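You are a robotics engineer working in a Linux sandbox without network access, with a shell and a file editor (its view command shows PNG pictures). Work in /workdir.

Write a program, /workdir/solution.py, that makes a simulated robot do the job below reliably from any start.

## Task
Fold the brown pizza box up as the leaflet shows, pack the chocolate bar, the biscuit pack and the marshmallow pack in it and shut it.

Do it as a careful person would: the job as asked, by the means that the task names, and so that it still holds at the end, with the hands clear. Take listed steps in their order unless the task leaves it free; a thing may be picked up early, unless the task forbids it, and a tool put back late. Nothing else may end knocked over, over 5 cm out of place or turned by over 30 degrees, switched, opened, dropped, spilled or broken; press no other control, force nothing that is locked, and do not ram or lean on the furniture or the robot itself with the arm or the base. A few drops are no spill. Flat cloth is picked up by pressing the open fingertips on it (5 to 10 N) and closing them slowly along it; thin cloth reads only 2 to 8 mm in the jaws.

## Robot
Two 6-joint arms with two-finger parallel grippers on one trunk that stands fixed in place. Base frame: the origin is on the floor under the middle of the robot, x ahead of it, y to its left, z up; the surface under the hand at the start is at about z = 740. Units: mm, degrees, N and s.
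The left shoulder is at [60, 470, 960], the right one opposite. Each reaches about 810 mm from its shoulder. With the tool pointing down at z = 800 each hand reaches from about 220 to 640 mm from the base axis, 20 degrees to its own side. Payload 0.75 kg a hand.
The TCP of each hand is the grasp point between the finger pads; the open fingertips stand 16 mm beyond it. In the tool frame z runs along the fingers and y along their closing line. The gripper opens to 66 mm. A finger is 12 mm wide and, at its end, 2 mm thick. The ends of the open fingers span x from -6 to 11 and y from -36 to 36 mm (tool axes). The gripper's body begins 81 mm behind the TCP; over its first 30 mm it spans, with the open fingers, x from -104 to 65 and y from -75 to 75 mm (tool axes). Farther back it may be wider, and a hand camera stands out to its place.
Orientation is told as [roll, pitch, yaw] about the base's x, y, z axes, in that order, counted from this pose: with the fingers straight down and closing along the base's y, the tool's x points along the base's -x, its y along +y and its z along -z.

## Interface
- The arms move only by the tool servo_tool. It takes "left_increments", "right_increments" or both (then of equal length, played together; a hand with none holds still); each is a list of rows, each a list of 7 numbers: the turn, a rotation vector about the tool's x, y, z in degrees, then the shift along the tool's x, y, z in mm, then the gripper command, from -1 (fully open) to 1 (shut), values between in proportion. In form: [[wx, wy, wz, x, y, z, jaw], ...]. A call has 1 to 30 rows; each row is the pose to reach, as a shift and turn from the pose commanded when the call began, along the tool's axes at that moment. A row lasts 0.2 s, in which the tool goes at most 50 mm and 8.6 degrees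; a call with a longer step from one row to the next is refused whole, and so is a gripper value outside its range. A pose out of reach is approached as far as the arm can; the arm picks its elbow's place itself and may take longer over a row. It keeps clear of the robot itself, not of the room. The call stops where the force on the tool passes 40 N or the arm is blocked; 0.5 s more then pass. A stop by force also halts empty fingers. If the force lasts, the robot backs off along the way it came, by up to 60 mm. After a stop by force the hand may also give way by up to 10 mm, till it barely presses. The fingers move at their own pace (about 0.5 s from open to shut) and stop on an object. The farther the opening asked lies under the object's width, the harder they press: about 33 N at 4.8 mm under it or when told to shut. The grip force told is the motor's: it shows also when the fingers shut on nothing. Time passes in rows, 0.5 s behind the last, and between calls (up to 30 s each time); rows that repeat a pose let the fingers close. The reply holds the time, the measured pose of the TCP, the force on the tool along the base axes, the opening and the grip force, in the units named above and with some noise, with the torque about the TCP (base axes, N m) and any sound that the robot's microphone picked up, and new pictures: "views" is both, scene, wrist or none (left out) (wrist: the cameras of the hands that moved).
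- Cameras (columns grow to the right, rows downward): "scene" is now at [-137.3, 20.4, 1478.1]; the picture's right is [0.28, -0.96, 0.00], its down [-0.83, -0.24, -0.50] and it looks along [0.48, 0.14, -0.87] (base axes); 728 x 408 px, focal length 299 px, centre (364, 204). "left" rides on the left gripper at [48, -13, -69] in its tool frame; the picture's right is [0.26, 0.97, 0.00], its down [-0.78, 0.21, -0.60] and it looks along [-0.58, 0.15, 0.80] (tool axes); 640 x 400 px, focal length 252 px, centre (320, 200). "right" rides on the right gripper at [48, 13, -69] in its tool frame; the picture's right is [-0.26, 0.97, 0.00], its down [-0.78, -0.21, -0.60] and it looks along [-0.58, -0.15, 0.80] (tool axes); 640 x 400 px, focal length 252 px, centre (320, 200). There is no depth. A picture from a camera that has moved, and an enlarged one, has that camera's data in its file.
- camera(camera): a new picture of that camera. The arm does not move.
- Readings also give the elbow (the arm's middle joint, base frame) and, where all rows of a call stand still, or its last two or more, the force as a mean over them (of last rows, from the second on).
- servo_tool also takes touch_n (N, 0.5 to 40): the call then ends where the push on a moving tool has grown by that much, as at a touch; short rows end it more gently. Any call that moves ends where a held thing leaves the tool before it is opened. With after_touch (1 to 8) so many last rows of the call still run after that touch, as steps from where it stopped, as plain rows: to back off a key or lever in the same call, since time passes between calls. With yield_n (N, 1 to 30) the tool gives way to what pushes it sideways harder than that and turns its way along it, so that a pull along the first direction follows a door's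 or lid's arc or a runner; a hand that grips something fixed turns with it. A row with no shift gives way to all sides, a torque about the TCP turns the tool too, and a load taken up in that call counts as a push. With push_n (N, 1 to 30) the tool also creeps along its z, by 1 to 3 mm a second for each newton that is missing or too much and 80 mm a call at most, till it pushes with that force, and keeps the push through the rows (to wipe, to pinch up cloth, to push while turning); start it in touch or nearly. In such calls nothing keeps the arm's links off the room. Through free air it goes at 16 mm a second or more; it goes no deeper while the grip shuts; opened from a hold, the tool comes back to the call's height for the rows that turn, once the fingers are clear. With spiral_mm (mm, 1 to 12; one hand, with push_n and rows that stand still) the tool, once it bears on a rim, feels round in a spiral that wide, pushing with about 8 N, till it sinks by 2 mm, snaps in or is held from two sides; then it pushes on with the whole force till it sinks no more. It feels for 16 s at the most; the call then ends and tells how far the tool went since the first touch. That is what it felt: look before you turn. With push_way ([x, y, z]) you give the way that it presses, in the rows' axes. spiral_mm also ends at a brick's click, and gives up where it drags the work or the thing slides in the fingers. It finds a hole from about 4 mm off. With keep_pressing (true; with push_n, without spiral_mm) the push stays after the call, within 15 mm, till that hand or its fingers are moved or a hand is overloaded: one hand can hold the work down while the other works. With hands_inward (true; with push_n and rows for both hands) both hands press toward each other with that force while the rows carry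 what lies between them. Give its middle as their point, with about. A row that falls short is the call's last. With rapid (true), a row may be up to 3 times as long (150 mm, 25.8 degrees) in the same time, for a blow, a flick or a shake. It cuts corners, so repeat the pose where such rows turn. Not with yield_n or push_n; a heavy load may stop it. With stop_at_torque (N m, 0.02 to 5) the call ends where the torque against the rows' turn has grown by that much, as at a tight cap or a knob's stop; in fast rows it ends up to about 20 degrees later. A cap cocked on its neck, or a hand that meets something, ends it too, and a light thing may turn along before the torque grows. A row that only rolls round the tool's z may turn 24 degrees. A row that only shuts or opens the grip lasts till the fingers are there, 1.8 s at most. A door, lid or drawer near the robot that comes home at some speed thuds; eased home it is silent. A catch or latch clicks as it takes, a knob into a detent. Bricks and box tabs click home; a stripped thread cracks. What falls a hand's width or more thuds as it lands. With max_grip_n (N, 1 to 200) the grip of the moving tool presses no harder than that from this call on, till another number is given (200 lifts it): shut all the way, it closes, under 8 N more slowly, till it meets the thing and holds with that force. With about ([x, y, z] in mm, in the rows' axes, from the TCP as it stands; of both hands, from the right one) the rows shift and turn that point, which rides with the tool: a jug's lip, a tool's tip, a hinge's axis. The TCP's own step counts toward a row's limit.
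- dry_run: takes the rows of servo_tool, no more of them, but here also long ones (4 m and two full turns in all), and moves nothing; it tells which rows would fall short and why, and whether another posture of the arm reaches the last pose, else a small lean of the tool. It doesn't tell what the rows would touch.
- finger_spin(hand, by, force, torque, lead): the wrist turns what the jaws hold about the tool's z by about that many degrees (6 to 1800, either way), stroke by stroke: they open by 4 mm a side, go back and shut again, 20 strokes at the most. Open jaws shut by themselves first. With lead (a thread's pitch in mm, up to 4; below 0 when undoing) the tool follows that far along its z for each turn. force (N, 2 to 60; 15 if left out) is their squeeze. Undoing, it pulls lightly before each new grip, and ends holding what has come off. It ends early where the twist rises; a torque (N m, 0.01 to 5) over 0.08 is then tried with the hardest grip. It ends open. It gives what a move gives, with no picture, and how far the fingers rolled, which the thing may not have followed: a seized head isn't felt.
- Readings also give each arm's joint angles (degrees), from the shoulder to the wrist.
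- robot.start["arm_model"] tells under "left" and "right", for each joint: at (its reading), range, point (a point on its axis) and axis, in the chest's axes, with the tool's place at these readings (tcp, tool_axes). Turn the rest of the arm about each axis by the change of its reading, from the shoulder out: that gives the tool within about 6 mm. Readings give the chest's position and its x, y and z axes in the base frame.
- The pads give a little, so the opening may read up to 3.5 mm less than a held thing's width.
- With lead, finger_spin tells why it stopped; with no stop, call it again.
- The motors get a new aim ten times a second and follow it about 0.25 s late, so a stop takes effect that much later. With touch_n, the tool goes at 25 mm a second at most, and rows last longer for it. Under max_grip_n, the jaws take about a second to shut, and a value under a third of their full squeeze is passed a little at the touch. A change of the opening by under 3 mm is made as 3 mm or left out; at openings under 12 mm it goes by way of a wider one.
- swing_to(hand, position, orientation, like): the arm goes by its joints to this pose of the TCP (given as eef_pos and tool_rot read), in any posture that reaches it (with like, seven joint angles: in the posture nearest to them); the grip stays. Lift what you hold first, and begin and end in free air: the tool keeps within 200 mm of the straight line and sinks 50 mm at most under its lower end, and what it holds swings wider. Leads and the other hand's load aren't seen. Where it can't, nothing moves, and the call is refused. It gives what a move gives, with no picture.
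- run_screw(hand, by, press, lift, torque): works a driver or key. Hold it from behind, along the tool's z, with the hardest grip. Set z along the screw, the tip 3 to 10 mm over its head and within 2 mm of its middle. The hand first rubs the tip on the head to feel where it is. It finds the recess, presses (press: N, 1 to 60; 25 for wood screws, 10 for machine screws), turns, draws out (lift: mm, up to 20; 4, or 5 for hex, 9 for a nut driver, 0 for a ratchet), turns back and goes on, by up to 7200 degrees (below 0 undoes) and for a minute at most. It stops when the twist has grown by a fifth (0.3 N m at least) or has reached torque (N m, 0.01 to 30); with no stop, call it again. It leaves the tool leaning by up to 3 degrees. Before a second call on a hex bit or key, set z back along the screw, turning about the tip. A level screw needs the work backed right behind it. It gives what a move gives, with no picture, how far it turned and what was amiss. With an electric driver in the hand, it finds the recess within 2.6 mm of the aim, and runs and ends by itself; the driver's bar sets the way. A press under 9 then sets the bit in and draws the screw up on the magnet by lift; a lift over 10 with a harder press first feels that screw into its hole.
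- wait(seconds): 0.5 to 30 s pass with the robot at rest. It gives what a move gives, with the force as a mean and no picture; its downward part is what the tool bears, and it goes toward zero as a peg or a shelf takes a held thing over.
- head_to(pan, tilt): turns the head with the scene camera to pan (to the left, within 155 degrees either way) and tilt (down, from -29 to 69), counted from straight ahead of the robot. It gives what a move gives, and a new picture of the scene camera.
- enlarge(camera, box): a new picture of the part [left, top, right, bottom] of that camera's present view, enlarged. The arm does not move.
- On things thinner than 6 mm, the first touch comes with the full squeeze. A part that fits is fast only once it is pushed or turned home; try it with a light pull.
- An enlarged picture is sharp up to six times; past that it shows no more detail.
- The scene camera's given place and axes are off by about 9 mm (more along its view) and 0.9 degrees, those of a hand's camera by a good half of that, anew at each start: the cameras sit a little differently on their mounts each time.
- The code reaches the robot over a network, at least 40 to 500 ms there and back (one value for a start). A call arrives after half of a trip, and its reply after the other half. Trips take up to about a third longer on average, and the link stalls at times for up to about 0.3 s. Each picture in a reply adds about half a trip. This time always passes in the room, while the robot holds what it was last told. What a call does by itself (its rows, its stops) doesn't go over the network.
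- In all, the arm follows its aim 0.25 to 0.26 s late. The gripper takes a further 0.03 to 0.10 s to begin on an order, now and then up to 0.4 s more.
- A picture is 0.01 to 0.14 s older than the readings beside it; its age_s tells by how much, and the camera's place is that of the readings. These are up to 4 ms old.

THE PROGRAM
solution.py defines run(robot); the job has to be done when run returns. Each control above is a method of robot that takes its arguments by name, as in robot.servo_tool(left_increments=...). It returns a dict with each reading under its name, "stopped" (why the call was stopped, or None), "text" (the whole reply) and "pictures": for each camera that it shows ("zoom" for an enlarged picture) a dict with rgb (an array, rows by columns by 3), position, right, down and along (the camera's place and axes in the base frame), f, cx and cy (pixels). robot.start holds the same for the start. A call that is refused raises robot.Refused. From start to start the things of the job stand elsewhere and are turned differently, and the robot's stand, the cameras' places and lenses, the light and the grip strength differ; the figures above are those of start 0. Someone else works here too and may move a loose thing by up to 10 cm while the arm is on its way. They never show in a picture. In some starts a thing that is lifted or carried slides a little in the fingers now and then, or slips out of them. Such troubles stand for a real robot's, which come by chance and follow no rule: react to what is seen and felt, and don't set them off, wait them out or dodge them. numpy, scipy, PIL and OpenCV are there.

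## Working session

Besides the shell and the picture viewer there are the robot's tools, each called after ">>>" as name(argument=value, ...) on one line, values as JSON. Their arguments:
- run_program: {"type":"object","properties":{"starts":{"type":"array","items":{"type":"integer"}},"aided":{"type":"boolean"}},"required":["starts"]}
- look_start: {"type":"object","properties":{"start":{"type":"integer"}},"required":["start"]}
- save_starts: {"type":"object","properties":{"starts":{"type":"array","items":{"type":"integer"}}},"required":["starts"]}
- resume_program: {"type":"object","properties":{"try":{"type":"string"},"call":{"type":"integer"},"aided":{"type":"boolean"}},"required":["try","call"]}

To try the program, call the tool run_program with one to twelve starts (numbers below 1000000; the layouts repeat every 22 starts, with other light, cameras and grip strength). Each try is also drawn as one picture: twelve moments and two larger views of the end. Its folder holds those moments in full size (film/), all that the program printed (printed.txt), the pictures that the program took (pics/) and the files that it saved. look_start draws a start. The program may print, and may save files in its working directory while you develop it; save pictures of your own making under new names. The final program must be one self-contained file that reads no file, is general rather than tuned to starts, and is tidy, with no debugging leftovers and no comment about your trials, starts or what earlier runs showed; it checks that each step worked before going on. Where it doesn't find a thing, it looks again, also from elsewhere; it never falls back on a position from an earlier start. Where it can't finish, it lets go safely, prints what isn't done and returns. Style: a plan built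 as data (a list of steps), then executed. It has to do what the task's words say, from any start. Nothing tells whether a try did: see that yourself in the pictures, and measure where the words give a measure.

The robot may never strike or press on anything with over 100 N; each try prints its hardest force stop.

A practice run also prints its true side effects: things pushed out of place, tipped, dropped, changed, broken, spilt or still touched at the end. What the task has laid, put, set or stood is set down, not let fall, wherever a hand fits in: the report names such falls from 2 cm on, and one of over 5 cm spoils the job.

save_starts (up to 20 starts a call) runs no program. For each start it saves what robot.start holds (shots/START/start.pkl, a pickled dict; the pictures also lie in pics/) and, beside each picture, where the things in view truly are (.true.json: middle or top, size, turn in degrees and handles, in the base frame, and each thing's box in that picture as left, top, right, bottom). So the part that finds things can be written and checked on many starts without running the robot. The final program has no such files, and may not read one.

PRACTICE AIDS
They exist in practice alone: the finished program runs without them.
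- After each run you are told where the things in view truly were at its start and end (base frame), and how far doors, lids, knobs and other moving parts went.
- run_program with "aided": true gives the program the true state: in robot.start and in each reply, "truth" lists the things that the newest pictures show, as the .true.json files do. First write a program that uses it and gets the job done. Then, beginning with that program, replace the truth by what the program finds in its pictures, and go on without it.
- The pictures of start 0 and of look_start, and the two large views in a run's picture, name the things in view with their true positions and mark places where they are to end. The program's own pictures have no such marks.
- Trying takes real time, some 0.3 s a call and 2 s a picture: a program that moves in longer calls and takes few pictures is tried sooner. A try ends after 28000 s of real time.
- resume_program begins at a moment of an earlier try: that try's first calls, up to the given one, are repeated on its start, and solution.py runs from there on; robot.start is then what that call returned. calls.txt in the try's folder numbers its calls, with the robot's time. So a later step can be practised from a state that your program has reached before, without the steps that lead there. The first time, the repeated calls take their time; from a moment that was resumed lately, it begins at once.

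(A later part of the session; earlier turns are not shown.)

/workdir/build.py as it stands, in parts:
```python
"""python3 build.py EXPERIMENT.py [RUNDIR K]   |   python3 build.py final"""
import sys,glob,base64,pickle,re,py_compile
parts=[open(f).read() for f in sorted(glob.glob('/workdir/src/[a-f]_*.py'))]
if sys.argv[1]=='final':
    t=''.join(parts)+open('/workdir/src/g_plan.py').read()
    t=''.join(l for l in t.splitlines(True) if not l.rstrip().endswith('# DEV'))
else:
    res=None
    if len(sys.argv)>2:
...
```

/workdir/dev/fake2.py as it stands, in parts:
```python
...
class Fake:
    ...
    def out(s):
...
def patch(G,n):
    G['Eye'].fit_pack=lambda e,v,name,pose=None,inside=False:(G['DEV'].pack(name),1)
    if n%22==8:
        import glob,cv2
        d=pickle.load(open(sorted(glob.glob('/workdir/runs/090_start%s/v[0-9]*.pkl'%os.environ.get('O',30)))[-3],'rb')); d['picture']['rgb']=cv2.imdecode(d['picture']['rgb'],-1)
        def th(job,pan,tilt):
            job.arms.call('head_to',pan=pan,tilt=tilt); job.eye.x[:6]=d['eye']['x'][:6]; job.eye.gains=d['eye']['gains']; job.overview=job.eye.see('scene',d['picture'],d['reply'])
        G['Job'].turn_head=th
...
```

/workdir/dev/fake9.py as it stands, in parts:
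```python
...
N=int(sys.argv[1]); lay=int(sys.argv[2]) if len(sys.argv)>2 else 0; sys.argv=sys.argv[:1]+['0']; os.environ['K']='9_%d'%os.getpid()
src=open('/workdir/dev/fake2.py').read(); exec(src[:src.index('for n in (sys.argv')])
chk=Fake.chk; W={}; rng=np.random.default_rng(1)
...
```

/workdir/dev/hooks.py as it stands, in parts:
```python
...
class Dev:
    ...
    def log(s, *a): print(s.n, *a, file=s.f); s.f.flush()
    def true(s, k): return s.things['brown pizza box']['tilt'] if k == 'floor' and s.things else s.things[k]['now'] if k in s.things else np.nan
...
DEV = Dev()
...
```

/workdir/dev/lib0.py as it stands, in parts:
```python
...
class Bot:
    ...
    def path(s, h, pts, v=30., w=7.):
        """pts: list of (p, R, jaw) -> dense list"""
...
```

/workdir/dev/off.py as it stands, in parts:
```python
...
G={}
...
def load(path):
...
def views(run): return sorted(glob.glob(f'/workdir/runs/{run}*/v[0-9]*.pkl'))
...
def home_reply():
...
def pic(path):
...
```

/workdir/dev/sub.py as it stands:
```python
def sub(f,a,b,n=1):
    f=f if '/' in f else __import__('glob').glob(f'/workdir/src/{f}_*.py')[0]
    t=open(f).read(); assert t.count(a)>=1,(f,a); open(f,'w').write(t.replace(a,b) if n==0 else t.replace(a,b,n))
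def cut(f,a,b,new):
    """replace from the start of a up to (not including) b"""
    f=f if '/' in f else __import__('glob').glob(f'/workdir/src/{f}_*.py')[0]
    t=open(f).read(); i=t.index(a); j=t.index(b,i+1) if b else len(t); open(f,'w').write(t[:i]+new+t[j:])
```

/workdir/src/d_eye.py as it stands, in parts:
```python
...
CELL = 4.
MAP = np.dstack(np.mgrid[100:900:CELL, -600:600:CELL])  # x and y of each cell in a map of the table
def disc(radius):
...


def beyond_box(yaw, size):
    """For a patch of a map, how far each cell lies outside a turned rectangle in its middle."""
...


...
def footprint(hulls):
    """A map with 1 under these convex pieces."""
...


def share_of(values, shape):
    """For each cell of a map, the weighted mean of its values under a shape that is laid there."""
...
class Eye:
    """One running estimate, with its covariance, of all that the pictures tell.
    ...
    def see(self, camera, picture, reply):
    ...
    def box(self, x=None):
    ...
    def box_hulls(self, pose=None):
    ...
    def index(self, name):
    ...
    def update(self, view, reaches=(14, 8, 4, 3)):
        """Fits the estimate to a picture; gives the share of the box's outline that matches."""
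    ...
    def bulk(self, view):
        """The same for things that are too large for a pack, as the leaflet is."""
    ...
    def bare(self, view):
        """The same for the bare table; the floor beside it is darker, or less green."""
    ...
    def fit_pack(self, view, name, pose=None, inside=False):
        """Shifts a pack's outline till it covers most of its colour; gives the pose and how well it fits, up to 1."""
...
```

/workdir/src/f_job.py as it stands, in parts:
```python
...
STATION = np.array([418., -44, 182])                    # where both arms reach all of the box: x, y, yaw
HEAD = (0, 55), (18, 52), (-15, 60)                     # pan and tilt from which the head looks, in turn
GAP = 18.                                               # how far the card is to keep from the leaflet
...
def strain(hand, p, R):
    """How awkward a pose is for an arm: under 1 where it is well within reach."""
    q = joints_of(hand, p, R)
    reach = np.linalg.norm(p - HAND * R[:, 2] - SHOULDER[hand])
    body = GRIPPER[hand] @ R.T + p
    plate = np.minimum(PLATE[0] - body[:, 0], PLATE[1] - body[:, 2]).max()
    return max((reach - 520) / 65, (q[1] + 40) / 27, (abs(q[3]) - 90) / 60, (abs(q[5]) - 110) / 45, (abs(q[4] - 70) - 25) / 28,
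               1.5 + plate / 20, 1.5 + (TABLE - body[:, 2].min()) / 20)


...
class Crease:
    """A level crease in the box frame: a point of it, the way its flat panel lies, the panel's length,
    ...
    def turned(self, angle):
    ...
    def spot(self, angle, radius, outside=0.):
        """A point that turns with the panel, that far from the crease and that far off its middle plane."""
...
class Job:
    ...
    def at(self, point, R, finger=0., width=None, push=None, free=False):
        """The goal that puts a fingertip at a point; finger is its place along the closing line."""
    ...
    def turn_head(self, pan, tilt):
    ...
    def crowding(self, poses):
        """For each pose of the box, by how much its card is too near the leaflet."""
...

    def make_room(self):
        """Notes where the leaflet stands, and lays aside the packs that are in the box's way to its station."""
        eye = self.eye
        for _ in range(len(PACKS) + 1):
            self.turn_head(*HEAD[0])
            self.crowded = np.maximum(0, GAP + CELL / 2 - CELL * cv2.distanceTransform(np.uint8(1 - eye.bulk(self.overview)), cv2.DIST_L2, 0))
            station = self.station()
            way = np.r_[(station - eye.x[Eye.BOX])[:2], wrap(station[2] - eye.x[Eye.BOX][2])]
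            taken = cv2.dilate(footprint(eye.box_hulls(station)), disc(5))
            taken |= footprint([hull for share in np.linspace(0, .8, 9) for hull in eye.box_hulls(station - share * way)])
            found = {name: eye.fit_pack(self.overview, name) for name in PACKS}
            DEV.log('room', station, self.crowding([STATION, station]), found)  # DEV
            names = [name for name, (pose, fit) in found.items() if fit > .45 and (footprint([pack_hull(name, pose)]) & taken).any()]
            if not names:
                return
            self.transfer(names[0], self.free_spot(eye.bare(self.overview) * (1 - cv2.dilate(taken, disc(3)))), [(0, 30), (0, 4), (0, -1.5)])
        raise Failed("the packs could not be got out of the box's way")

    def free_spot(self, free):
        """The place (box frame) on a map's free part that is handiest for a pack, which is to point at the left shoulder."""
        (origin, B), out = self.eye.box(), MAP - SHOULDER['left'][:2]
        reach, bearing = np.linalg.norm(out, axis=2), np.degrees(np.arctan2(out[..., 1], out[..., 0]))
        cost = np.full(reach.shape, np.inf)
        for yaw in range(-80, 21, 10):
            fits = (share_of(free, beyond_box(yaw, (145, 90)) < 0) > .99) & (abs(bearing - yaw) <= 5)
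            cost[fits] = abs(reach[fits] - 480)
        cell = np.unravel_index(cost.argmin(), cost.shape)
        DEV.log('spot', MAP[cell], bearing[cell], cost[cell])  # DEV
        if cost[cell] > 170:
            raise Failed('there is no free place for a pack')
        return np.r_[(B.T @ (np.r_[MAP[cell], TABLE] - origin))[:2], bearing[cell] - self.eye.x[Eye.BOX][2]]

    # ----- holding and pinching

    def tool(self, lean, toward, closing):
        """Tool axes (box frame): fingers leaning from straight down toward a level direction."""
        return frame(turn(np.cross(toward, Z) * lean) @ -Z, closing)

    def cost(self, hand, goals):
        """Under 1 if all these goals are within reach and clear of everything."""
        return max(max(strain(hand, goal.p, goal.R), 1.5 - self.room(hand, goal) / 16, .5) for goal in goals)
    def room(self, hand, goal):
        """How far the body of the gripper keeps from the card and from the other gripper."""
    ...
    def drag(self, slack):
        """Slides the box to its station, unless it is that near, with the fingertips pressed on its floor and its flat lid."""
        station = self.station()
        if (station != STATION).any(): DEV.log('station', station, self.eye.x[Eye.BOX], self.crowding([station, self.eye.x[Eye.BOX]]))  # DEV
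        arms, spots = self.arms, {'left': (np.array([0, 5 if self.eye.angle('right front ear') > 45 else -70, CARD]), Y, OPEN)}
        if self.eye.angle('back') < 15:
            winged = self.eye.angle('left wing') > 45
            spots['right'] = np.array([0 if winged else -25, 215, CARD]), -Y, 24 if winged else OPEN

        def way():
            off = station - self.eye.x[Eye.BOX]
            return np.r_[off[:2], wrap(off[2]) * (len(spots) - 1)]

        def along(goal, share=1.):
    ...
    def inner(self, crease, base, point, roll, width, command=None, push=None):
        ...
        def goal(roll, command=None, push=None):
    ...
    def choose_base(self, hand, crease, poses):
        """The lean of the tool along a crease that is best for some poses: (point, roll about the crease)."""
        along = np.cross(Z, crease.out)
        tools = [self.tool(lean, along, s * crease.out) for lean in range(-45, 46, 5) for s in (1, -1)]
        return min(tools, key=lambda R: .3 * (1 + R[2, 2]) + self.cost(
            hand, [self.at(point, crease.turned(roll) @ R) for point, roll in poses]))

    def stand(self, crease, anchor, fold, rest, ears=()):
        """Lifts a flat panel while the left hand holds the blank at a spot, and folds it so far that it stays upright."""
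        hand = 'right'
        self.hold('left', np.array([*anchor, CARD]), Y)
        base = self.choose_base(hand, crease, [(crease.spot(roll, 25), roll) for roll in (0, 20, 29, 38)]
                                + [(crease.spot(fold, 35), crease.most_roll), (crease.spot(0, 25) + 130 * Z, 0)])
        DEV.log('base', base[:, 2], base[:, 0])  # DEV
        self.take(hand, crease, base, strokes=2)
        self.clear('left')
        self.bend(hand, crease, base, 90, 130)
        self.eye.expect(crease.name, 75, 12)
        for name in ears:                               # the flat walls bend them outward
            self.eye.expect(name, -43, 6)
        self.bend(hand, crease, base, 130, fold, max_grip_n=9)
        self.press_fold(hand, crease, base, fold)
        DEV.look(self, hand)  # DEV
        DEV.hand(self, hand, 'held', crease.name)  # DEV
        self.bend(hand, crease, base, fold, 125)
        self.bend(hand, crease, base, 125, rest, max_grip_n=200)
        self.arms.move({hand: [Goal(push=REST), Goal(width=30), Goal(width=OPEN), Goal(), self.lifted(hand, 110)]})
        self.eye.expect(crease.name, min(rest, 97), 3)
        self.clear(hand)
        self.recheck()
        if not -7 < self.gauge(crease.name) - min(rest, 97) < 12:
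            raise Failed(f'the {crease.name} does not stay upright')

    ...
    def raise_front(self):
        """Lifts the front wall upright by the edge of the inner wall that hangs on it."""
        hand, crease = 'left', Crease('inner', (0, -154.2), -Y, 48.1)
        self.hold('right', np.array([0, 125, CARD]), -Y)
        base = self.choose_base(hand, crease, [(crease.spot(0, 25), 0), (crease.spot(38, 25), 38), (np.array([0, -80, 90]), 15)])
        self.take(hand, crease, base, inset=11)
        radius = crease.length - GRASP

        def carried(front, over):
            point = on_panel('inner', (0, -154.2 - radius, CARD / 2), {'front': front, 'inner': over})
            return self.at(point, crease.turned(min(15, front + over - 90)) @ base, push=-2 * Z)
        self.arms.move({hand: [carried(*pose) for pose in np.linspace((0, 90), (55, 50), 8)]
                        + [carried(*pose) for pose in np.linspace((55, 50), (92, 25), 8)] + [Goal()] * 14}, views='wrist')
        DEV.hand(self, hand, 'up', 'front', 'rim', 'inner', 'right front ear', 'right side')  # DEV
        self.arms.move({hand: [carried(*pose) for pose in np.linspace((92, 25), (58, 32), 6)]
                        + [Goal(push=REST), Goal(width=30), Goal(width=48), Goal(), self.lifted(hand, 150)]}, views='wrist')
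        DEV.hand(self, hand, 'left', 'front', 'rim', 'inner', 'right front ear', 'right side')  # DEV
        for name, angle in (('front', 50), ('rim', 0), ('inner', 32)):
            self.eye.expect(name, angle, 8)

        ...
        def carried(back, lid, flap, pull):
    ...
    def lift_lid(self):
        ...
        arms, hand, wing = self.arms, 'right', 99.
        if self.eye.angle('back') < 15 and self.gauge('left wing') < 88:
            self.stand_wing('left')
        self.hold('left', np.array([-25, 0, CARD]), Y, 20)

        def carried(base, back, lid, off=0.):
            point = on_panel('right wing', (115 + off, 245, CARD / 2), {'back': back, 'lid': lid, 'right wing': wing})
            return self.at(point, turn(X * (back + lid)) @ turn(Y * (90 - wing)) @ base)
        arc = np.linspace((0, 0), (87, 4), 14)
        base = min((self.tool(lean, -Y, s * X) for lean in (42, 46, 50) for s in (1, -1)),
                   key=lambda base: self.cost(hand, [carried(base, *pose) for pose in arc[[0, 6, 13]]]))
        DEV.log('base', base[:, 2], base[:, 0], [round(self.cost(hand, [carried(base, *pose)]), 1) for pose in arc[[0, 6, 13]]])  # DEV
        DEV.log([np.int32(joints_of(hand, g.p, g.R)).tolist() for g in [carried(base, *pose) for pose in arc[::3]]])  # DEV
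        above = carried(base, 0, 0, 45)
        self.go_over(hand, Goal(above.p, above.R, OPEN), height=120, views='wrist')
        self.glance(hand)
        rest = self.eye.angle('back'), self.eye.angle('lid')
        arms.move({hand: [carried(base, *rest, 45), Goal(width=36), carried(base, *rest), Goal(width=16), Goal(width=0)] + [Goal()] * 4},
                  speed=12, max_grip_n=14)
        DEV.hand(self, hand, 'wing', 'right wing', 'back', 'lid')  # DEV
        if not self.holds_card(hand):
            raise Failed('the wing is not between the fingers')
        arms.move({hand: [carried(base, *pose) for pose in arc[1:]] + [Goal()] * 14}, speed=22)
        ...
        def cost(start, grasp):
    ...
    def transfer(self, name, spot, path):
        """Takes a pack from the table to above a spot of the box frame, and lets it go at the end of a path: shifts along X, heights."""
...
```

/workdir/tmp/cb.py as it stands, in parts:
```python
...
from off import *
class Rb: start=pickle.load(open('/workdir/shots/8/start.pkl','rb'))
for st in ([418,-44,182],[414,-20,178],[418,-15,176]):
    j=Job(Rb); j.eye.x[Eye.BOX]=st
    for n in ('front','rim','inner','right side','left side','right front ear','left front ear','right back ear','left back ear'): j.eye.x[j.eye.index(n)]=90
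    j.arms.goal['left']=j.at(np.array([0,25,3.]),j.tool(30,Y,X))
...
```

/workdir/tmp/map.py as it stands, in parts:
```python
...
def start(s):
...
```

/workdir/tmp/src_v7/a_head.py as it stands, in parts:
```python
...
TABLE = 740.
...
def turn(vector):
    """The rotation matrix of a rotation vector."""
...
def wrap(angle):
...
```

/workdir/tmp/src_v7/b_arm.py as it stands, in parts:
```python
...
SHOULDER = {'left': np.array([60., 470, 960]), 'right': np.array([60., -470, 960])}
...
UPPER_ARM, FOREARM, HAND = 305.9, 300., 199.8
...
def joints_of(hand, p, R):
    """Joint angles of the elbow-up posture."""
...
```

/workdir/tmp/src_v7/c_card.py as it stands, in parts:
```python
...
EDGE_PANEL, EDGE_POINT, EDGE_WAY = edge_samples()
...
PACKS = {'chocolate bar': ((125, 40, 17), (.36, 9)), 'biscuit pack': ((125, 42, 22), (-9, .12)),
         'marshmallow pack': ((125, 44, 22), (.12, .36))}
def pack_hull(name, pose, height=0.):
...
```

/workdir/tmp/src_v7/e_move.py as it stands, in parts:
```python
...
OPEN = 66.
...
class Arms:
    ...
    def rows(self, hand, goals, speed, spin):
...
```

```bash
cd /workdir && cat > tmp/e.py <<'E'
import sys; sys.path.insert(0,'/workdir/dev')
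from sub import *
sub('f','(abs(q[3]) - 90) / 60','(abs(q[3]) - 75) / 40')
sub('f','''        above = carried(base, 0, 0, 45)
''','''        while len(arc) > 11 and self.cost(hand, [carried(base, *arc[-1])]) > 1.15:
            arc = arc[:-1]
        DEV.log('arc', arc[-1])  # DEV
        above = carried(base, 0, 0, 45)
''')
sub('f','np.linspace((0, 0), (87, 4), 14)','np.linspace((0, 0), (87, 4), 14)')
E
python3 tmp/e.py; python3 build.py dev/all.py; (python3 dev/fake9.py 9 0 > tmp/o1.txt 2>&1 & S=.5 python3 dev/fake9.py 9 8 > tmp/o2.txt 2>&1; wait); cat tmp/o1.txt; echo; cat tmp/o2.txt; grep -h "base" runs/089_*/log.txt | awk '{$1=""; print}' | sort | uniq -c | sort -k1,1nr | head -30
```

```text
4 stand the left side up right 0:[603,120,6,70] 1:[597,84,17,58] 2:[599,95,12,63] 6:[599,104,10,67]
10 roll the inner wall ov left 4:[598,50,26,59]
14 raise the back wall left 6:[598,24,45,141] 7:[596,27,47,135]

11 crease the back wall a right 1:[596,72,19,179] 2:[591,67,20,178] 4:[587,70,18,179] 5:[591,74,18,179] 8:[589,69,19,179]
15 pack the chocolate bar left 4:[604,26,25,55] 6:[600,26,25,55] 7:[598,26,25,55]
17 pack the marshmallow p left 0:[579,21,5,143] 1:[579,21,5,139] 2:[579,21,5,144] 3:[579,21,5,145] 4:[579,21,5,141] 5:[579,21,5,140] 6:[579,21,5,145] 7:[579,21,5,141] 8:[579,21,5,142]
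     13  base [ 0. 0.3 -1. ] [-0. 1. 0.3]
     11  base [ 0. -0.3 -0.9] [ 0. -0.9 0.3]
      9  base [ 0. -0.8 -0.6] [ 0. -0.6 0.8] [0.5, 0.5, np.float64(1.0)]
      9  base [ 0. 0.1 -1. ] [-0. 1. 0.1]
      8  base [ 0. -0.6 -0.8] [ 0. -0.8 0.6]
      4  base [ 0. -0.3 -1. ] [ 0. 1. -0.3]
      2  base [ 0. -0.8 -0.6] [ 0. -0.6 0.8] [0.5, 0.5, np.float64(0.9)]
      1  base [ 0. -0.1 -1. ] [ 0. -1. 0.1]
      1  base [ 0. -0.4 -0.9] [ 0. 0.9 -0.4]
      1  base [ 0. -0.8 -0.6] [ 0. 0.6 -0.8] [np.float64(0.9), 0.5, np.float64(1.0)]
      1  base [ 0. 0. -1.] [ 0. -1. 0.]
      1  base [ 0. 0. -1.] [-0. 1. 0.]
      1  base [ 0. 0.1 -1. ] [ 0. -1. -0.1]
      1  base [ 0. 0.4 -0.9] [-0. 0.9 0.4]
```

```bash
cd /workdir && cat > tmp/e.py <<'E'
import sys; sys.path.insert(0,'/workdir/dev')
from sub import *
sub('f','(abs(q[3]) - 75) / 40','(abs(q[3]) - 90) / 60')
E
python3 tmp/e.py; python3 - <<'E'
import pickle
m=pickle.load(open('/workdir/shots/0/start.pkl','rb'))['arm_model']['right']
print([j['range'] for j in (m['joints'] if isinstance(m,dict) and 'joints' in m else m)] if not isinstance(m,dict) or 'joints' in m else m.keys())
E
cat > tmp/cb2.py <<'E'
import sys; sys.path.insert(0,'/workdir/dev')
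from off import *
class Rb: start=pickle.load(open('/workdir/shots/8/start.pkl','rb'))
for st in ([418,-44,182],[427,-31,185],[427,-31,179],[427,-57,179],[409,-31,185],[414,-16,178]):
    j=Job(Rb); j.eye.x[Eye.BOX]=st
    for n,a in (('right side',92),('right front ear',-43),('right back ear',-43)): j.eye.x[j.eye.index(n)]=a
    j.arms.goal['left']=j.at(np.array([0,-125,3.]),j.tool(30,Y,X))
    crease=Crease('left side',(-91.5,57),-X,51.5); along=np.cross(Z,crease.out)
    poses=[(crease.spot(r,25),r) for r in (0,20,29,38)]+[(crease.spot(162,35),40),(crease.spot(0,25)+130*Z,0)]
    pin=crease.point-9.5*crease.out
    print(st); rows=[]
    for lean in range(-45,46,5):
        for s in (1,-1):
            R=j.tool(lean,along,s*crease.out); G_=[j.at(p,crease.turned(r)@R) for p,r in poses]; T=[j.inner(crease,R,pin+h*Z,r,OPEN) for h,r in ((0,-5),(0,0),(0,10),(0,38),(25,0))]+G_[4:]
            Q=np.array([joints_of('right',g.p,g.R) for g in T])
            rows.append((.3*(1+R[2,2])+j.cost('right',G_),lean,s,'D',int(max(np.linalg.norm(g.p-HAND*g.R[:,2]-SHOULDER['right']) for g in T)),'room',int(min(j.room('right',g) for g in G_)),'q4',np.int32(Q[:,3]).tolist(),'q5',int(Q[:,4].min()),'q6',int(abs(Q[:,5]).max())))
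    for r in sorted(rows)[:4]: print('  %.2f'%r[0],*r[1:])
E
python3 tmp/cb2.py
```

```text
dict_keys(['at', 'range', 'point', 'axis', 'slides', 'tcp', 'tool_axes'])
[418, -44, 182]
  1.13 15 -1 D 593 room 11 q4 [15, 14, 9, -57, 13, -93, 12] q5 13 q6 62
  1.14 40 1 D 551 room 7 q4 [47, 49, 56, 123, 48, 147, 42] q5 22 q6 96
  1.18 35 1 D 557 room 11 q4 [40, 41, 46, 127, 40, 157, 35] q5 15 q6 102
  1.28 10 -1 D 604 room 11 q4 [11, 8, 2, -53, 8, -77, 8] q5 21 q6 58
[427, -31, 185]
  1.11 35 1 D 583 room 11 q4 [37, 38, 42, 110, 37, 145, 34] q5 15 q6 104
  1.14 40 1 D 577 room 7 q4 [44, 46, 51, 111, 45, 137, 40] q5 22 q6 99
  1.34 30 1 D 589 room 11 q4 [31, 31, 33, 105, 31, 160, 28] q5 8 q6 109
  1.36 30 -1 D 591 room 11 q4 [31, 31, 33, 104, 30, 161, 28] q5 8 q6 169
[427, -31, 179]
  1.14 40 1 D 553 room 7 q4 [47, 49, 55, 129, 47, 154, 41] q5 19 q6 100
  1.23 15 -1 D 600 room 11 q4 [15, 13, 7, -54, 13, -83, 12] q5 17 q6 58
  1.28 20 -1 D 589 room 11 q4 [20, 19, 14, -61, 18, -104, 16] q5 10 q6 64
  1.33 35 1 D 560 room 11 q4 [40, 41, 44, 134, 39, 166, 34] q5 12 q6 106
[427, -57, 179]
  1.11 15 -1 D 586 room 11 q4 [16, 14, 8, -61, 13, -94, 12] q5 14 q6 62
  1.14 40 1 D 542 room 7 q4 [48, 50, 58, 128, 49, 151, 42] q5 22 q6 96
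  1.18 10 -1 D 596 room 11 q4 [11, 8, 2, -56, 8, -78, 8] q5 21 q6 57
  1.25 35 1 D 548 room 11 q4 [41, 42, 47, 134, 41, 161, 35] q5 15 q6 102
[409, -31, 185]
  1.10 35 1 D 567 room 11 q4 [39, 40, 45, 120, 39, 152, 35] q5 15 q6 102
  1.14 40 1 D 561 room 7 q4 [46, 48, 54, 118, 46, 142, 41] q5 22 q6 97
  1.25 15 -1 D 602 room 11 q4 [15, 13, 9, -52, 13, -92, 12] q5 13 q6 63
  1.33 30 1 D 574 room 11 q4 [32, 33, 35, 123, 32, 167, 28] q5 8 q6 108
[414, -16, 178]
  1.16 15 -1 D 595 room 11 q4 [15, 13, 6, -56, 12, -79, 11] q5 19 q6 56
  1.19 20 -1 D 584 room 11 q4 [20, 18, 13, -64, 18, -98, 16] q5 12 q6 61
  1.28 40 1 D 544 room 7 q4 [49, 50, 57, 138, 49, 162, 41] q5 18 q6 101
  1.29 20 1 D 581 room 11 q4 [20, 19, 14, -66, 18, -101, 16] q5 11 q6 167
```

```bash
cd /workdir && cat > tmp/e.py <<'E'
import sys; sys.path.insert(0,'/workdir/dev')
from sub import *
cut('f','        along = np.cross(Z, crease.out)\n        tools','    def stand(','''        def cost(R):
            goals = [self.at(point, crease.turned(roll) @ R) for point, roll in poses]
            rolls = np.array([joints_of(hand, goal.p, goal.R)[3::2] for goal in goals])
            flips = np.ptp(rolls, axis=0).max() > 200   # a wrist joint would have to pass its end
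            return self.cost(hand, goals) + .3 * (1 + R[2, 2]) + flips
        return min((self.tool(lean, np.cross(Z, crease.out), s * crease.out) for lean in range(-45, 46, 5) for s in (1, -1)), key=cost)

''')
E
python3 tmp/e.py; python3 build.py dev/all.py; (python3 dev/fake9.py 9 0 > tmp/o1.txt 2>&1 & S=.5 python3 dev/fake9.py 9 8 > tmp/o2.txt 2>&1; wait); cat tmp/o1.txt; echo; cat tmp/o2.txt;  G='station|spot|base|arc' python3 dev/fake8.py 2>&1 | cut -c1-330 | uniq -f1; python3 -c "
import pickle
print(pickle.load(open('/workdir/shots/0/start.pkl','rb'))['arm_model']['right']['range'])"
```

```text
4 stand the left side up right 0:[578,148,14,104] 1:[548,156,17,100] 2:[563,154,14,102] 3:[550,151,17,99] 6:[566,145,17,100]
10 roll the inner wall ov left 4:[598,50,26,59]
14 raise the back wall left 6:[598,24,45,141] 7:[596,27,47,135]

4 stand the left side up right 0:[551,159,16,101] 6:[545,157,17,99]
15 pack the chocolate bar left 4:[604,26,25,55] 6:[600,26,25,55] 7:[598,26,25,55]
17 pack the marshmallow p left 0:[579,21,5,143] 1:[579,21,5,139] 2:[579,21,5,144] 3:[579,21,5,145] 4:[579,21,5,141] 5:[579,21,5,140] 6:[579,21,5,145] 7:[579,21,5,141] 8:[579,21,5,142]
9 spot [652. 332.] -13.12178354133349 127.87169698876426
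22 station [414. -20. 178.] [ 353. -161.  155.] [0.4 0. ]
37 base [ 0.  -0.3 -0.9] [ 0.  -0.9  0.3]
96 station [414. -20. 178.] [414. -20. 178.] [0.4 0.4]
99 base [ 0.  -0.3 -1. ] [ 0.   1.  -0.3]
158 station [414. -20. 178.] [414. -20. 178.] [0.4 0.4]
318 station [414. -20. 178.] [414. -20. 178.] [0. 0.]
321 base [ 0.   0.3 -1. ] [-0.   1.   0.3]
380 station [418. -28. 178.] [414. -20. 178.] [0. 0.]
383 base [ 0.  0. -1.] [-0.  1.  0.]
442 station [418. -28. 178.] [414. -20. 178.] [0. 0.]
445 base [ 0.  -0.8 -0.6] [ 0.  -0.6  0.8] [0.5, 0.5, np.float64(1.2)]
445 arc [80.3  3.7]

[] card -19 | reach 1:16r6 3:10rP 4:12rf 10:17rP 11:11rf 12:19l6 13:19l6 14:9r6 15:2lf 16:12lf 17:11lp 18:18r6 | leaf 9.5:5edge@228 11:21r@309 12:15r@324 | 307r:far592 473l:far600 475l:far594 477l:far594,sh67 478l:far601 496l:pitch 498l:pitch
[[-175.0, 175.0], [-104.0, 70.0], [0.0, 0.0], [2.0, 178.0], [-175.0, 175.0], [-105.0, 126.0], [-175.0, 175.0]]
```

```bash
cd /workdir && time K=1 python3 dev/fake2.py all 2>&1 | cut -c1-260
```

```text
start 0 calls 524 pics 167 s 806  
start 1 calls 522 pics 167 s 804 1r:far596 1
start 2 calls 521 pics 167 s 805  
start 3 calls 521 pics 167 s 805  
start 4 calls 551 pics 179 s 858  
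start 5 calls 522 pics 167 s 805  
start 6 calls 522 pics 167 s 805 1r:far595 1
start 7 calls 521 pics 167 s 799 449l:far594 451l:far593 454l:far595 3
start 8 calls 552 pics 184 s 851 307r:far592 473l:far600 475l:far594 477l:far594,sh67 478l:far601 496l:pitch 498l:pitch 7
start 9 calls 522 pics 167 s 806 1r:far598 1
start 10 calls 521 pics 167 s 799  
start 11 calls 521 pics 167 s 802 1r:far592 1
start 12 calls 526 pics 170 s 813  
start 13 calls 521 pics 167 s 802 1r:far592 1
start 14 calls 521 pics 167 s 802  
start 15 calls 527 pics 170 s 815  
start 16 calls 545 pics 179 s 840 1r:far599 459r:far592,pitch 460r:far592,pitch 462r:far592,pitch 4
start 17 calls 521 pics 167 s 802  
start 18 calls 532 pics 171 s 823  
make room for the box: there is no free place for a pack
make room for the box: there is no free place for a pack
make room for the box: there is no free place for a pack
start 19 calls 16 pics 11 s 26  
start 20 calls 522 pics 167 s 805  
make room for the box: there is no free place for a pack
make room for the box: there is no free place for a pack
make room for the box: there is no free place for a pack
start 21 calls 16 pics 11 s 26  
real	7m35.818s
user	7m33.956s
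sys	0m0.437s
```

```bash
cd /workdir && cat > tmp/t.py <<'E'
import sys; sys.path.insert(0,'/workdir/dev')
from off import *
from scipy.spatial import cKDTree
ST=np.array([418.,-44,182]); card=EDGE_POINT[:,:2]
for n in range(22):
    T={}
    for c in ('scene','left','right'): T.update({t['name']:t for t in json.load(open(f'shots/{n}/pics/000_{c}.true.json'))['things']})
    b=T['brown pizza box']; B=np.array([*b['centre'][:2],b['yaw']%360]); out=[]
    for name in PACKS:
        if name not in T: continue
        L,W,_=PACKS[name][0]; P=np.array([(x,y) for x in np.linspace(-L/2,L/2,40) for y in np.linspace(-W/2,W/2,15)])@turn(Z*T[name]['yaw'])[:2,:2].T+T[name]['centre'][:2]; K=cKDTree(P)
        g=[K.query(card@turn(Z*p[2])[:2,:2].T+p[:2])[0].min() for p in np.linspace(B,ST,11)]
        if min(g)<45: out.append(f'{name[:4]} {T[name]["centre"][:2]} start {g[0]:.0f} min {min(g):.0f} end {g[-1]:.0f}')
    print(n,B,'; '.join(out))
E
python3 tmp/t.py
```

```text
0 [374. -32. 157.] choc [315.0, 269.0] start 38 min 34 end 48
1 [362. -20. 183.] bisc [520.0, 216.0] start 22 min 14 end 28
2 [416. -28. 167.] bisc [335.0, 285.0] start 47 min 45 end 60; mars [497.0, 266.0] start 36 min 35 end 39
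3 [472. -42. 180.] 
4 [418. -15. 182.] 
5 [372. -40. 157.] 
6 [389.  -4. 165.] choc [344.0, 293.0] start 17 min 17 end 68
7 [466. -68. 181.] 
8 [ 353. -161.  155.] bisc [466.0, 71.0] start 21 min 0 end 0
9 [386.  -4. 172.] bisc [450.0, 285.0] start 28 min 28 end 59
10 [385. -90. 203.] 
11 [438. -28. 166.] choc [262.0, 233.0] start 55 min 37 end 37; bisc [394.0, 261.0] start 13 min 10 end 38
12 [370. -39. 187.] 
13 [470. -28. 198.] choc [381.0, 236.0] start 37 min 37 end 54; bisc [485.0, 260.0] start 7 min 7 end 34
14 [388. -53. 184.] 
15 [450. -85. 195.] choc [369.0, 263.0] start 88 min 40 end 40
16 [392. -30. 186.] bisc [448.0, 266.0] start 20 min 20 end 39
17 [379. -68. 191.] bisc [474.0, 273.0] start 74 min 43 end 43
18 [403. -93. 165.] 
19 [412. -27. 146.] choc [323.0, 265.0] start 53 min 36 end 43
20 [461.   6. 160.] choc [343.0, 273.0] start 27 min 25 end 50; bisc [470.0, 279.0] start 3 min 2 end 57
21 [443. -88. 201.] choc [395.0, 243.0] start 55 min 21 end 21
```

```bash
cd /workdir && cat > tmp/e.py <<'E'
import sys; sys.path.insert(0,'/workdir/dev')
from sub import *
cut('f','    def make_room(','    # ----- holding and pinching','''    def make_room(self):
        """Notes where the leaflet stands, and lays aside the packs that are in the box's way to its station."""
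        eye = self.eye
        for _ in PACKS:
            self.turn_head(*HEAD[0])
            self.crowded = np.maximum(0, GAP + CELL / 2 - CELL * cv2.distanceTransform(np.uint8(1 - eye.bulk(self.overview)), cv2.DIST_L2, 0))
            station = self.station()
            way = np.linspace(station, station - self.way_to(station), 10)
            taken = cv2.erode(footprint([hull for pose in way for hull in eye.box_hulls(pose)]), disc(3))
            taken |= cv2.dilate(footprint(eye.box_hulls(station)), disc(2))
            found = {name: eye.fit_pack(self.overview, name) for name in PACKS}
            DEV.log('room', station, self.crowding([STATION, station]), *[np.r_[pose, 100 * fit] for pose, fit in found.values()])  # DEV
            names = [name for name, (pose, fit) in found.items() if fit > .5 and (footprint([pack_hull(name, pose)]) & taken).any()]
            spot = names and self.free_spot(eye.bare(self.overview) * (1 - cv2.dilate(taken, disc(6))))
            if not spot:
                return
            self.transfer(names[0], spot, [(0, 30), (0, 4), (0, -1.5)])

    def free_spot(self, free):
        """The handiest spot (box frame), if any, on a map's free part for a pack that points at the left shoulder."""
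        (origin, B), out = self.eye.box(), MAP - SHOULDER['left'][:2]
        reach, bearing = np.linalg.norm(out, axis=2), np.degrees(np.arctan2(out[..., 1], out[..., 0]))
        cost = np.full(reach.shape, np.inf)
        for yaw in range(-80, 21, 10):
            fits = (share_of(free, beyond_box(yaw, (145, 90)) < 0) > .99) & (abs(bearing - yaw) <= 5)
            cost[fits] = abs(reach[fits] - 480)
        cell = np.unravel_index(cost.argmin(), cost.shape)
        DEV.log('spot', MAP[cell], bearing[cell], cost[cell])  # DEV
        if cost[cell] < 190:
            return *(B.T @ (np.r_[MAP[cell], TABLE] - origin))[:2], bearing[cell] - self.eye.x[Eye.BOX][2]

''')
sub('f','''    def make_room(''','''    def way_to(self, pose):
        way = pose - self.eye.x[Eye.BOX]
        return np.r_[way[:2], wrap(way[2])]

    def make_room(''')
sub('f','''            off = station - self.eye.x[Eye.BOX]
            return np.r_[off[:2], wrap(off[2]) * (len(spots) - 1)]
''','''            return self.way_to(station) * [1, 1, len(spots) - 1]
''')
sub('/workdir/dev/fake2.py',"    if n%22==8:","    if n%22!=8: G['Eye'].bulk=lambda e,v:np.zeros(G['MAP'].shape[:2],np.float32)\n    else:")
E
python3 tmp/e.py; cat > tmp/t.py <<'E'
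import sys; sys.path.insert(0,'/workdir/dev')
from off import *
class Rb: start=pickle.load(open('/workdir/shots/8/start.pkl','rb'))
for D in sorted(glob.glob('runs/08[49]_*')+glob.glob('runs/090_*')):
    p=sorted(glob.glob(D+'/pics/*_scene.png'))[2]; e=Eye()
    if os.path.exists(D+'/ck01.pkl'): vars(e).update(pickle.load(open(D+'/ck01.pkl','rb'))['eye']); v=e.see('scene',pic(p),home_reply())
    else: d,e,v=load(views(D[5:])[-3])
    j=Job(Rb); j.eye=e; j.turn_head=lambda *a:None; j.overview=v; out=[]
    G['DEV'].log=lambda *a:out.append(' '.join(map(str,a)))
    def tr(name,spot,path): out.append('ASIDE '+name); raise Failed
    j.transfer=tr
    try: j.make_room()
    except Failed: pass
    print(D[5:],int(D.split('start')[1])%22,*out)
E
python3 tmp/t.py | sed 's/  */ /g'
```

```text
084_start35 13 room [418. -44. 182.] [0. 0.] [380.8 235.1 3.5 73.6] [484.1 258.5 87.6 95.5] [605.8 253.9 144.3 85.1]
084_start37 15 room [418. -44. 182.] [0. 0.] [371.5 268.5 92.5 72. ] [546.4 283.4 73.4 97.9] [688.8 274.8 78.8 92.9]
084_start41 19 room [418. -44. 182.] [0. 0.] [319.9 267.7 82.6 73.8] [428.5 347.1 132.7 94.8] [597.5 245.6 147.5 88.1]
084_start45 1 room [418. -44. 182.] [0. 0.] [319.4 340.9 58.6 77.4] [518.1 223.1 1.8 97.8] [589.9 333.9 46.5 87. ]
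084_start46 2 room [418. -44. 182.] [0. 0.] [255.9 296.1 109.6 48.1] [342.3 285.4 78.7 95.6] [504.4 267.1 112.2 94.3]
084_start50 6 room [418. -44. 182.] [0. 0.] [340.3 297.2 111.9 74.6] [446.3 337.7 94.6 98.4] [543.9 295. 93.5 94.5]
084_start56 12 room [418. -44. 182.] [0. 0.] [304.9 280.4 111.9 73.3] [527.7 269.8 98.8 98.1] [617.3 262.8 74.5 98.6]
084_start60 16 room [418. -44. 182.] [0. 0.] [335.7 305.7 93.5 72.2] [446.8 261.9 97. 93.6] [586.4 273.8 34.2 95.8]
084_start62 18 room [418. -44. 182.] [0. 0.] [342.3 289.3 54. 70.1] [581. 256. 88.9 98.8] [480.1 369.1 14.8 87.7]
084_start64 20 room [418. -44. 182.] [0. 0.] [345.2 271.6 102. 75.6] [473.4 276. 43.5 90.9] [625.3 298.1 15.2 90.4]
084_start66 0 room [418. -44. 182.] [0. 0.] [312. 268. 122.5 73.7] [422. 296.3 111.6 95.5] [526.4 347.3 78.7 95.4]
084_start73 7 room [418. -44. 182.] [0. 0.] [563. 354. 1.4 66.8] [365.5 293.5 0. 95.6] [567.1 226. 166.2 88. ]
089_start101 13 room [418. -44. 182.] [0. 0.] [380.9 233.1 2.8 72.9] [483.5 256. 86.2 93. ] [606.4 253.2 144. 83.7]
089_start47 3 room [418. -44. 182.] [0. 0.] [368.2 314.7 120.3 72.6] [520. 311.1 88.9 95. ] [631.6 256.3 53.6 93.4]
089_start48 4 room [418. -44. 182.] [0. 0.] [322.2 326.2 134.1 75.1] [449.1 352.4 81.9 93.2] [564.9 317.2 74.1 88.3]
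089_start53 9 room [418. -44. 182.] [0. 0.] [327.2 345.4 24. 74.5] [456.4 285.5 93.5 92.4] [573.6 339.8 80.1 83.3]
089_start54 10 room [418. -44. 182.] [0. 0.] [305. 242. 0. 84.] [363.6 374.6 27.2 99.1] [446. 272.3 -4.9 98.9]
089_start55 11 room [418. -44. 182.] [0. 0.] [262.7 230.9 107.5 62. ] [394.7 259.4 69.9 90.1] [570.6 265.2 161.3 95.9]
089_start58 14 room [418. -44. 182.] [0. 0.] [353.9 329.6 79.4 69.8] [464.9 271.6 64.2 93.6] [580.4 288.9 69.5 97.7]
089_start65 21 room [418. -44. 182.] [0. 0.] [390.3 244.5 83.3 78.6] [454.5 300.2 89.7 90.3] [664.7 278.3 83. 90.5]
089_start71 5 room [418. -44. 182.] [0. 0.] [277.8 258.5 70.2 75.1] [452.1 407.5 98.8 91.2] [432.3 251. 172.6 96.6]
089_start78 12 room [418. -44. 182.] [0. 0.] [304.4 281.1 112.9 76.9] [525.8 269.3 98.1 96.6] [618.5 262.2 74.5 94.9]
089_start83 17 room [418. -44. 182.] [0. 0.] [328. 290.9 126. 74.1] [479.6 275.1 66. 95.2] [657.9 208.1 102. 98.5]
089_start90 2 room [418. -44. 182.] [0. 0.] [255.6 297.9 107.5 53.3] [341.2 286.6 75.9 93.4] [503.8 268.5 110.8 86.9]
090_start30 8 room [414. -20. 178.] [20. 0.4] [610.9 241.4 7.8 74.5] [466.4 67.2 144. 98.2] [652. 104. 69.1 91.4] spot [652. 332.] -13.12178354133349 127.87169698876426 ASIDE biscuit pack
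090_start52 8 room [414. -16. 178.] [20. 0.1] [608.8 242.1 8.8 76.2] [467.4 65.3 143.3 94.9] [651.1 104.4 68.8 85.5] spot [648. 328.] -13.576784355157994 124.90329805680506 ASIDE biscuit pack
090_start74 8 room [414. -16. 178.] [20. 0.1] [608.3 242.2 8.5 71. ] [466.4 67.2 143.3 96.7] [652. 104. 67.4 89. ] spot [648. 332.] -13.207928462779106 123.97682074728664 ASIDE biscuit pack
```

```bash
cd /workdir && for d in runs/089_* runs/084_*; do echo -n "${d#runs/} "; awk '/== 11/,/== 13/' $d/log.txt | grep -E "gauge|excess|held" | sed -E 's/^[0-9]+ //; s/ r \[.*F/ F/; s/ w .* (lw|rw)/ \1/; s/  */ /g' | grep -E "gauge|held" | sed -E 's/gauge (l|r)[a-z]* wing/G/; s/held F \[[^]]*\] //' | tr '\n' '|'; echo; done; ./L 089_start71 330 420 150 | awk '/== 11/,/== 12/' | head -70
```

```text
089_start101 lw 150.2|G 91.0 0.15 93.2 88.5|rw 159.3|G 92.7 0.16 97.1 94.2|
089_start47 lw 150.7|G 91.3 0.14 93.6 88.9|rw 157.1|G 91.5 0.15 97.1 93.0|
089_start48 lw 156.3|G 94.3 0.14 95.7 92.4|rw 160.9|G 93.8 0.15 97.1 95.3|
089_start53 lw 162.9|G 98.7 0.15 99.5 97.1|rw 161.6|G 94.8 0.15 97.1 96.4|
089_start54 lw 157.2|G 95.0 0.12 96.5 93.1|rw 161.4|G 94.7 0.14 97.0 95.9|
089_start55 lw 153.5|G 93.2 0.15 95.0 91.3|rw 162.5|G 94.9 0.16 97.0 96.6|
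089_start58 lw 151.3|G 91.9 0.14 94.1 89.8|rw 158.9|G 92.8 0.14 97.0 94.2|
089_start65 lw 152.9|G 92.8 0.12 94.2 90.6|rw 160.4|G 94.2 0.14 97.1 95.4|
089_start71 lw 142.9|G 86.1 0.14 96.9 84.4|lw 170.4|G 102.2 0.15 102.7 101.8|rw 159.3|G 92.9 0.16 97.0 94.6|
089_start78 lw 153.1|G 92.9 0.15 94.9 90.4|rw 157.9|G 91.8 0.16 97.1 93.4|
089_start83 lw 155.6|G 94.2 0.14 96.1 92.4|rw 159.3|G 92.8 0.16 97.0 94.5|
089_start90  STOP stopped in row 6 (right hand): the held thing left the tool; the commanded pose is now the measured one|lw 156.6|G 95.3 0.15 96.7 93.5|rw 163.0|G 95.8 0.15 97.0 97.5|
084_start35 
084_start37 lw 157.4|G 95.8 0.13 96.8 93.8|rw 159.5|G 94.0 0.14 97.1 95.2|
084_start41 lw 168.2|G 101.0 0.14 101.5 99.9| STOP stopped in row 13 (right hand): the held thing left the tool; the commanded pose is now the measured one|rw 161.6|G 94.4 0.14 97.2 95.8|
084_start45 lw 166.2|G 100.4 0.15 101.1 99.2|rw 161.2|G 94.7 0.15 97.1 96.1|
084_start46 lw 164.7|G 99.6 0.14 100.4 98.4|rw 163.6|G 96.2 0.15 97.1 97.8|
084_start50 lw 169.7|G 102.0 0.14 102.5 101.1|rw 164.0|G 96.4 0.14 97.2 97.6|
084_start56 lw 168.5|G 101.8 0.14 102.2 100.5| STOP stopped in row 8 (right hand): the held thing left the tool; the commanded pose is now the measured one|rw 159.8|G 93.7 0.15 97.1 95.1|
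084_start60 lw 167.8|G 100.9 0.13 101.4 99.8|rw 163.6|G 96.0 0.14 97.1 97.3|
084_start62 lw 167.3|G 100.7 0.15 101.3 99.7| STOP stopped in row 8 (right hand): the held thing left the tool; the commanded pose is now the measured one|rw 163.1|G 95.7 0.15 97.1 97.1|
084_start64 lw 166.8|G 100.2 0.15 100.8 99.1|rw 163.7|G 95.8 0.15 97.1 97.2|
084_start66 lw 167.1|G 100.2 0.15 101.0 99.2|rw 164.0|G 95.8 0.16 97.1 97.4|
084_start73 lw 168.0|G 101.2 0.16 101.7 100.3|rw 169.7|G 99.7 0.15 97.1 101.4|
371 == 11 fold the left wing t 859.2
376 hold [0. 5. -8.7] l [-34 23 3] [31 23 2] F [-2 5 19] w 65.6 g 0.1
376 base [0. 0.3 -1. ] [-0. 1. 0.3]
385 seat -1.3 -34 r [-142 271 -1] [-77 271 0] F [-7 -2 20] w 65.1 g 0.2 lw 0.1
387 stage r [-128 271 6] [-76 271 1] F [-12 -4 14] w 52.1 g 11.8 lw 9.4
388 stage r [-126 271 11] [-75 271 1] F [-14 -5 17] w 51.6 g 13.2 lw 16.2
389 stage r [-124 271 15] [-75 271 1] F [-12 -5 16] w 51.0 g 10.5 lw 22.5
390 stage r [-122 271 19] [-75 270 2] F [-13 -5 15] w 50.2 g 11.5 lw 28.7
391 stage r [-103 272 23] [-76 272 2] F [-1 -1 14] w 34.0 g 0.1 lw 12.3
392 rolled r [-143 272 27] [-77 272 27] F [6 2 1] w 65.9 g 0.1 lw 12.3
401 seat -1.3 -36 r [-142 272 -1] [-76 272 0] F [-9 -3 21] w 65.3 g 0.0 lw 12.3
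403 stage r [-128 272 5] [-76 272 1] F [-13 -4 14] w 52.1 g 12.5 lw 20.9
404 stage r [-127 272 10] [-76 272 1] F [-14 -5 18] w 51.3 g 12.1 lw 28.2
405 stage r [-125 272 15] [-76 272 1] F [-14 -4 17] w 50.5 g 11.9 lw 34.9
406 stage r [-120 273 18] [-78 273 2] F [-13 -4 13] w 44.8 g 9.0 lw 39.7
407 stage r [-109 275 26] [-78 274 3] F [-5 0 11] w 38.3 g 11.7 lw 53.7
408 rolled r [-143 272 27] [-77 272 27] F [5 2 1] w 65.9 g 0.1 lw 25.4
418 seat -1.3 -38 r [-141 270 -2] [-76 270 0] F [-6 -3 20] w 65.1 g 0.0 lw 25.4
420 stage r [-121 272 5] [-83 272 1] F [-13 -5 13] w 38.1 g 7.9 lw 34.6
```

```bash
cd /workdir && for d in 089_start101 089_start71 084_start45; do echo $d; awk '/== 11/,/== 12/' runs/$d/log.txt | grep -E "pried|pinched|bent|excess|held|gauge" | sed -E 's/  */ /g; s/ front 90.*back /  back /' | cut -c1-170 | head -14; done; diff <(sed -n '/def bend/,/def stand_side/p' runs/084_start45/solution.py) <(sed -n '/def bend/,/def stand_side/p' runs/089_start71/solution.py)
```

```text
089_start101
396 pried box [417.3 -39.3 176.4] 0.92 [420.0, -36.0, 741.0] 177.0 0 flap 54~1/52 rbe 83~2/84 lbe 85~1/85 lw 30~2/32
397 pinched r [-92 272 34] [-90 272 34] F [-10 -4 -3] w 1.9 g 33.3 lw 90.0
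401 bent 130 r [-65 274 22] [-63 274 21] F [-1 0 0] w 1.9 g 33.0 lw 123.7
403 bent 164 r [-57 274 12] [-50 273 8] F [-1 -1 13] w 7.8 g 11.0 lw 148.8
404 excess 0.6 r [-57 274 12] [-50 273 8] F [-1 -1 13] w 7.8 g 11.0 lw 148.8
406 held r [-56 274 12] [-49 274 7] F [-2 -1 11] w 8.4 g 11.1 lw 150.2
408 bent 125 r [-66 272 24] [-64 272 23] F [ 0 0 -1] w 2.5 g 6.2 lw 122.7
410 bent 102 r [-79 273 33] [-77 273 32] F [3 2 0] w 1.9 g 33.4 lw 100.6
413 gauge left wing 91.0 0.15 93.2 88.5
089_start71
426 pried box [413.3 -40.2 176.8] 0.88 [411.0, -39.0, 741.0] 177.0 0 back 3~1/3 lid -2~1/-2 flap 52~1/52 rbe 83~2/83 lbe 85~1/84 lw 34~2/35
427 pinched r [-90 272 32] [-88 272 32] F [-9 -4 -4] w 1.9 g 33.0 lw 88.9
431 bent 130 r [-65 275 23] [-63 275 22] F [0 0 0] w 1.9 g 32.8 lw 123.4
433 bent 164 r [-56 276 12] [-51 276 9] F [ 1 2 20] w 6.5 g 11.1 lw 142.0
434 excess 0.6 r [-56 276 12] [-51 276 9] F [ 1 2 20] w 6.5 g 11.1 lw 142.1
436 held r [-56 276 12] [-51 276 8] F [ 2 1 17] w 7.0 g 11.4 lw 142.9
438 bent 125 r [-67 273 24] [-64 273 22] F [0 1 0] w 2.7 g 7.8 lw 121.3
440 bent 102 r [-79 272 31] [-77 272 31] F [2 1 0] w 1.9 g 33.0 lw 99.1
443 gauge left wing 86.1 0.14 96.9 84.4
468 pried box [421.1 -41.9 180.6] 0.75 [419.0, -41.0, 741.0] 181.0 0 back 3~1/0 lid -3~1/-1 flap 53~0/52 rbe 83~2/83 lbe 85~0/84 lw 88~0/84
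469 pinched r [-88 273 34] [-86 273 34] F [-7 -3 -1] w 1.9 g 33.2 lw 89.3
473 bent 130 r [-67 271 28] [-65 271 27] F [-1 0 4] w 1.9 g 33.0 lw 125.3
475 bent 164 r [-49 273 6] [-43 273 2] F [ 0 1 11] w 7.3 g 10.5 lw 170.4
476 excess -5.7 r [-49 273 6] [-43 273 2] F [ 0 1 11] w 7.3 g 10.5 lw 170.4
084_start45
366 pried box [414.1 -49.5 177. ] 0.91 [416.0, -55.0, 741.0] 177.0 0 rim 90~1/85 inner 90~1/94 back 1~1/0 lid -2~2/-0 flap 55~1/53 rbe 86~1/85 lbe 87~1/87 lw 19~2/21
367 pinched r [-88 275 32] [-86 275 32] F [-7 -2 -3] w 1.8 g 33.6 lw 89.0
371 bent 130 r [-65 275 26] [-64 275 25] F [0 0 3] w 1.8 g 33.0 lw 124.9
373 bent 164 r [-54 275 8] [-46 275 2] F [-3 -1 9] w 9.7 g 11.2 lw 166.3
374 excess -4.2 r [-54 275 8] [-46 275 2] F [-3 -1 9] w 9.7 g 11.2 lw 166.3
376 held r [-53 275 8] [-45 275 2] F [-2 0 9] w 9.7 g 11.3 lw 166.2
378 bent 125 r [-68 273 27] [-65 273 25] F [1 1 0] w 2.5 g 7.3 lw 124.6
380 bent 102 r [-79 272 33] [-78 272 32] F [3 2 0] w 1.8 g 32.9 lw 102.4
383 gauge left wing 100.4 0.15 101.1 99.2
44c44
<         self.take(hand, crease, base, strokes=2 if ears else 1)
---
>         self.take(hand, crease, base, strokes=2)
```

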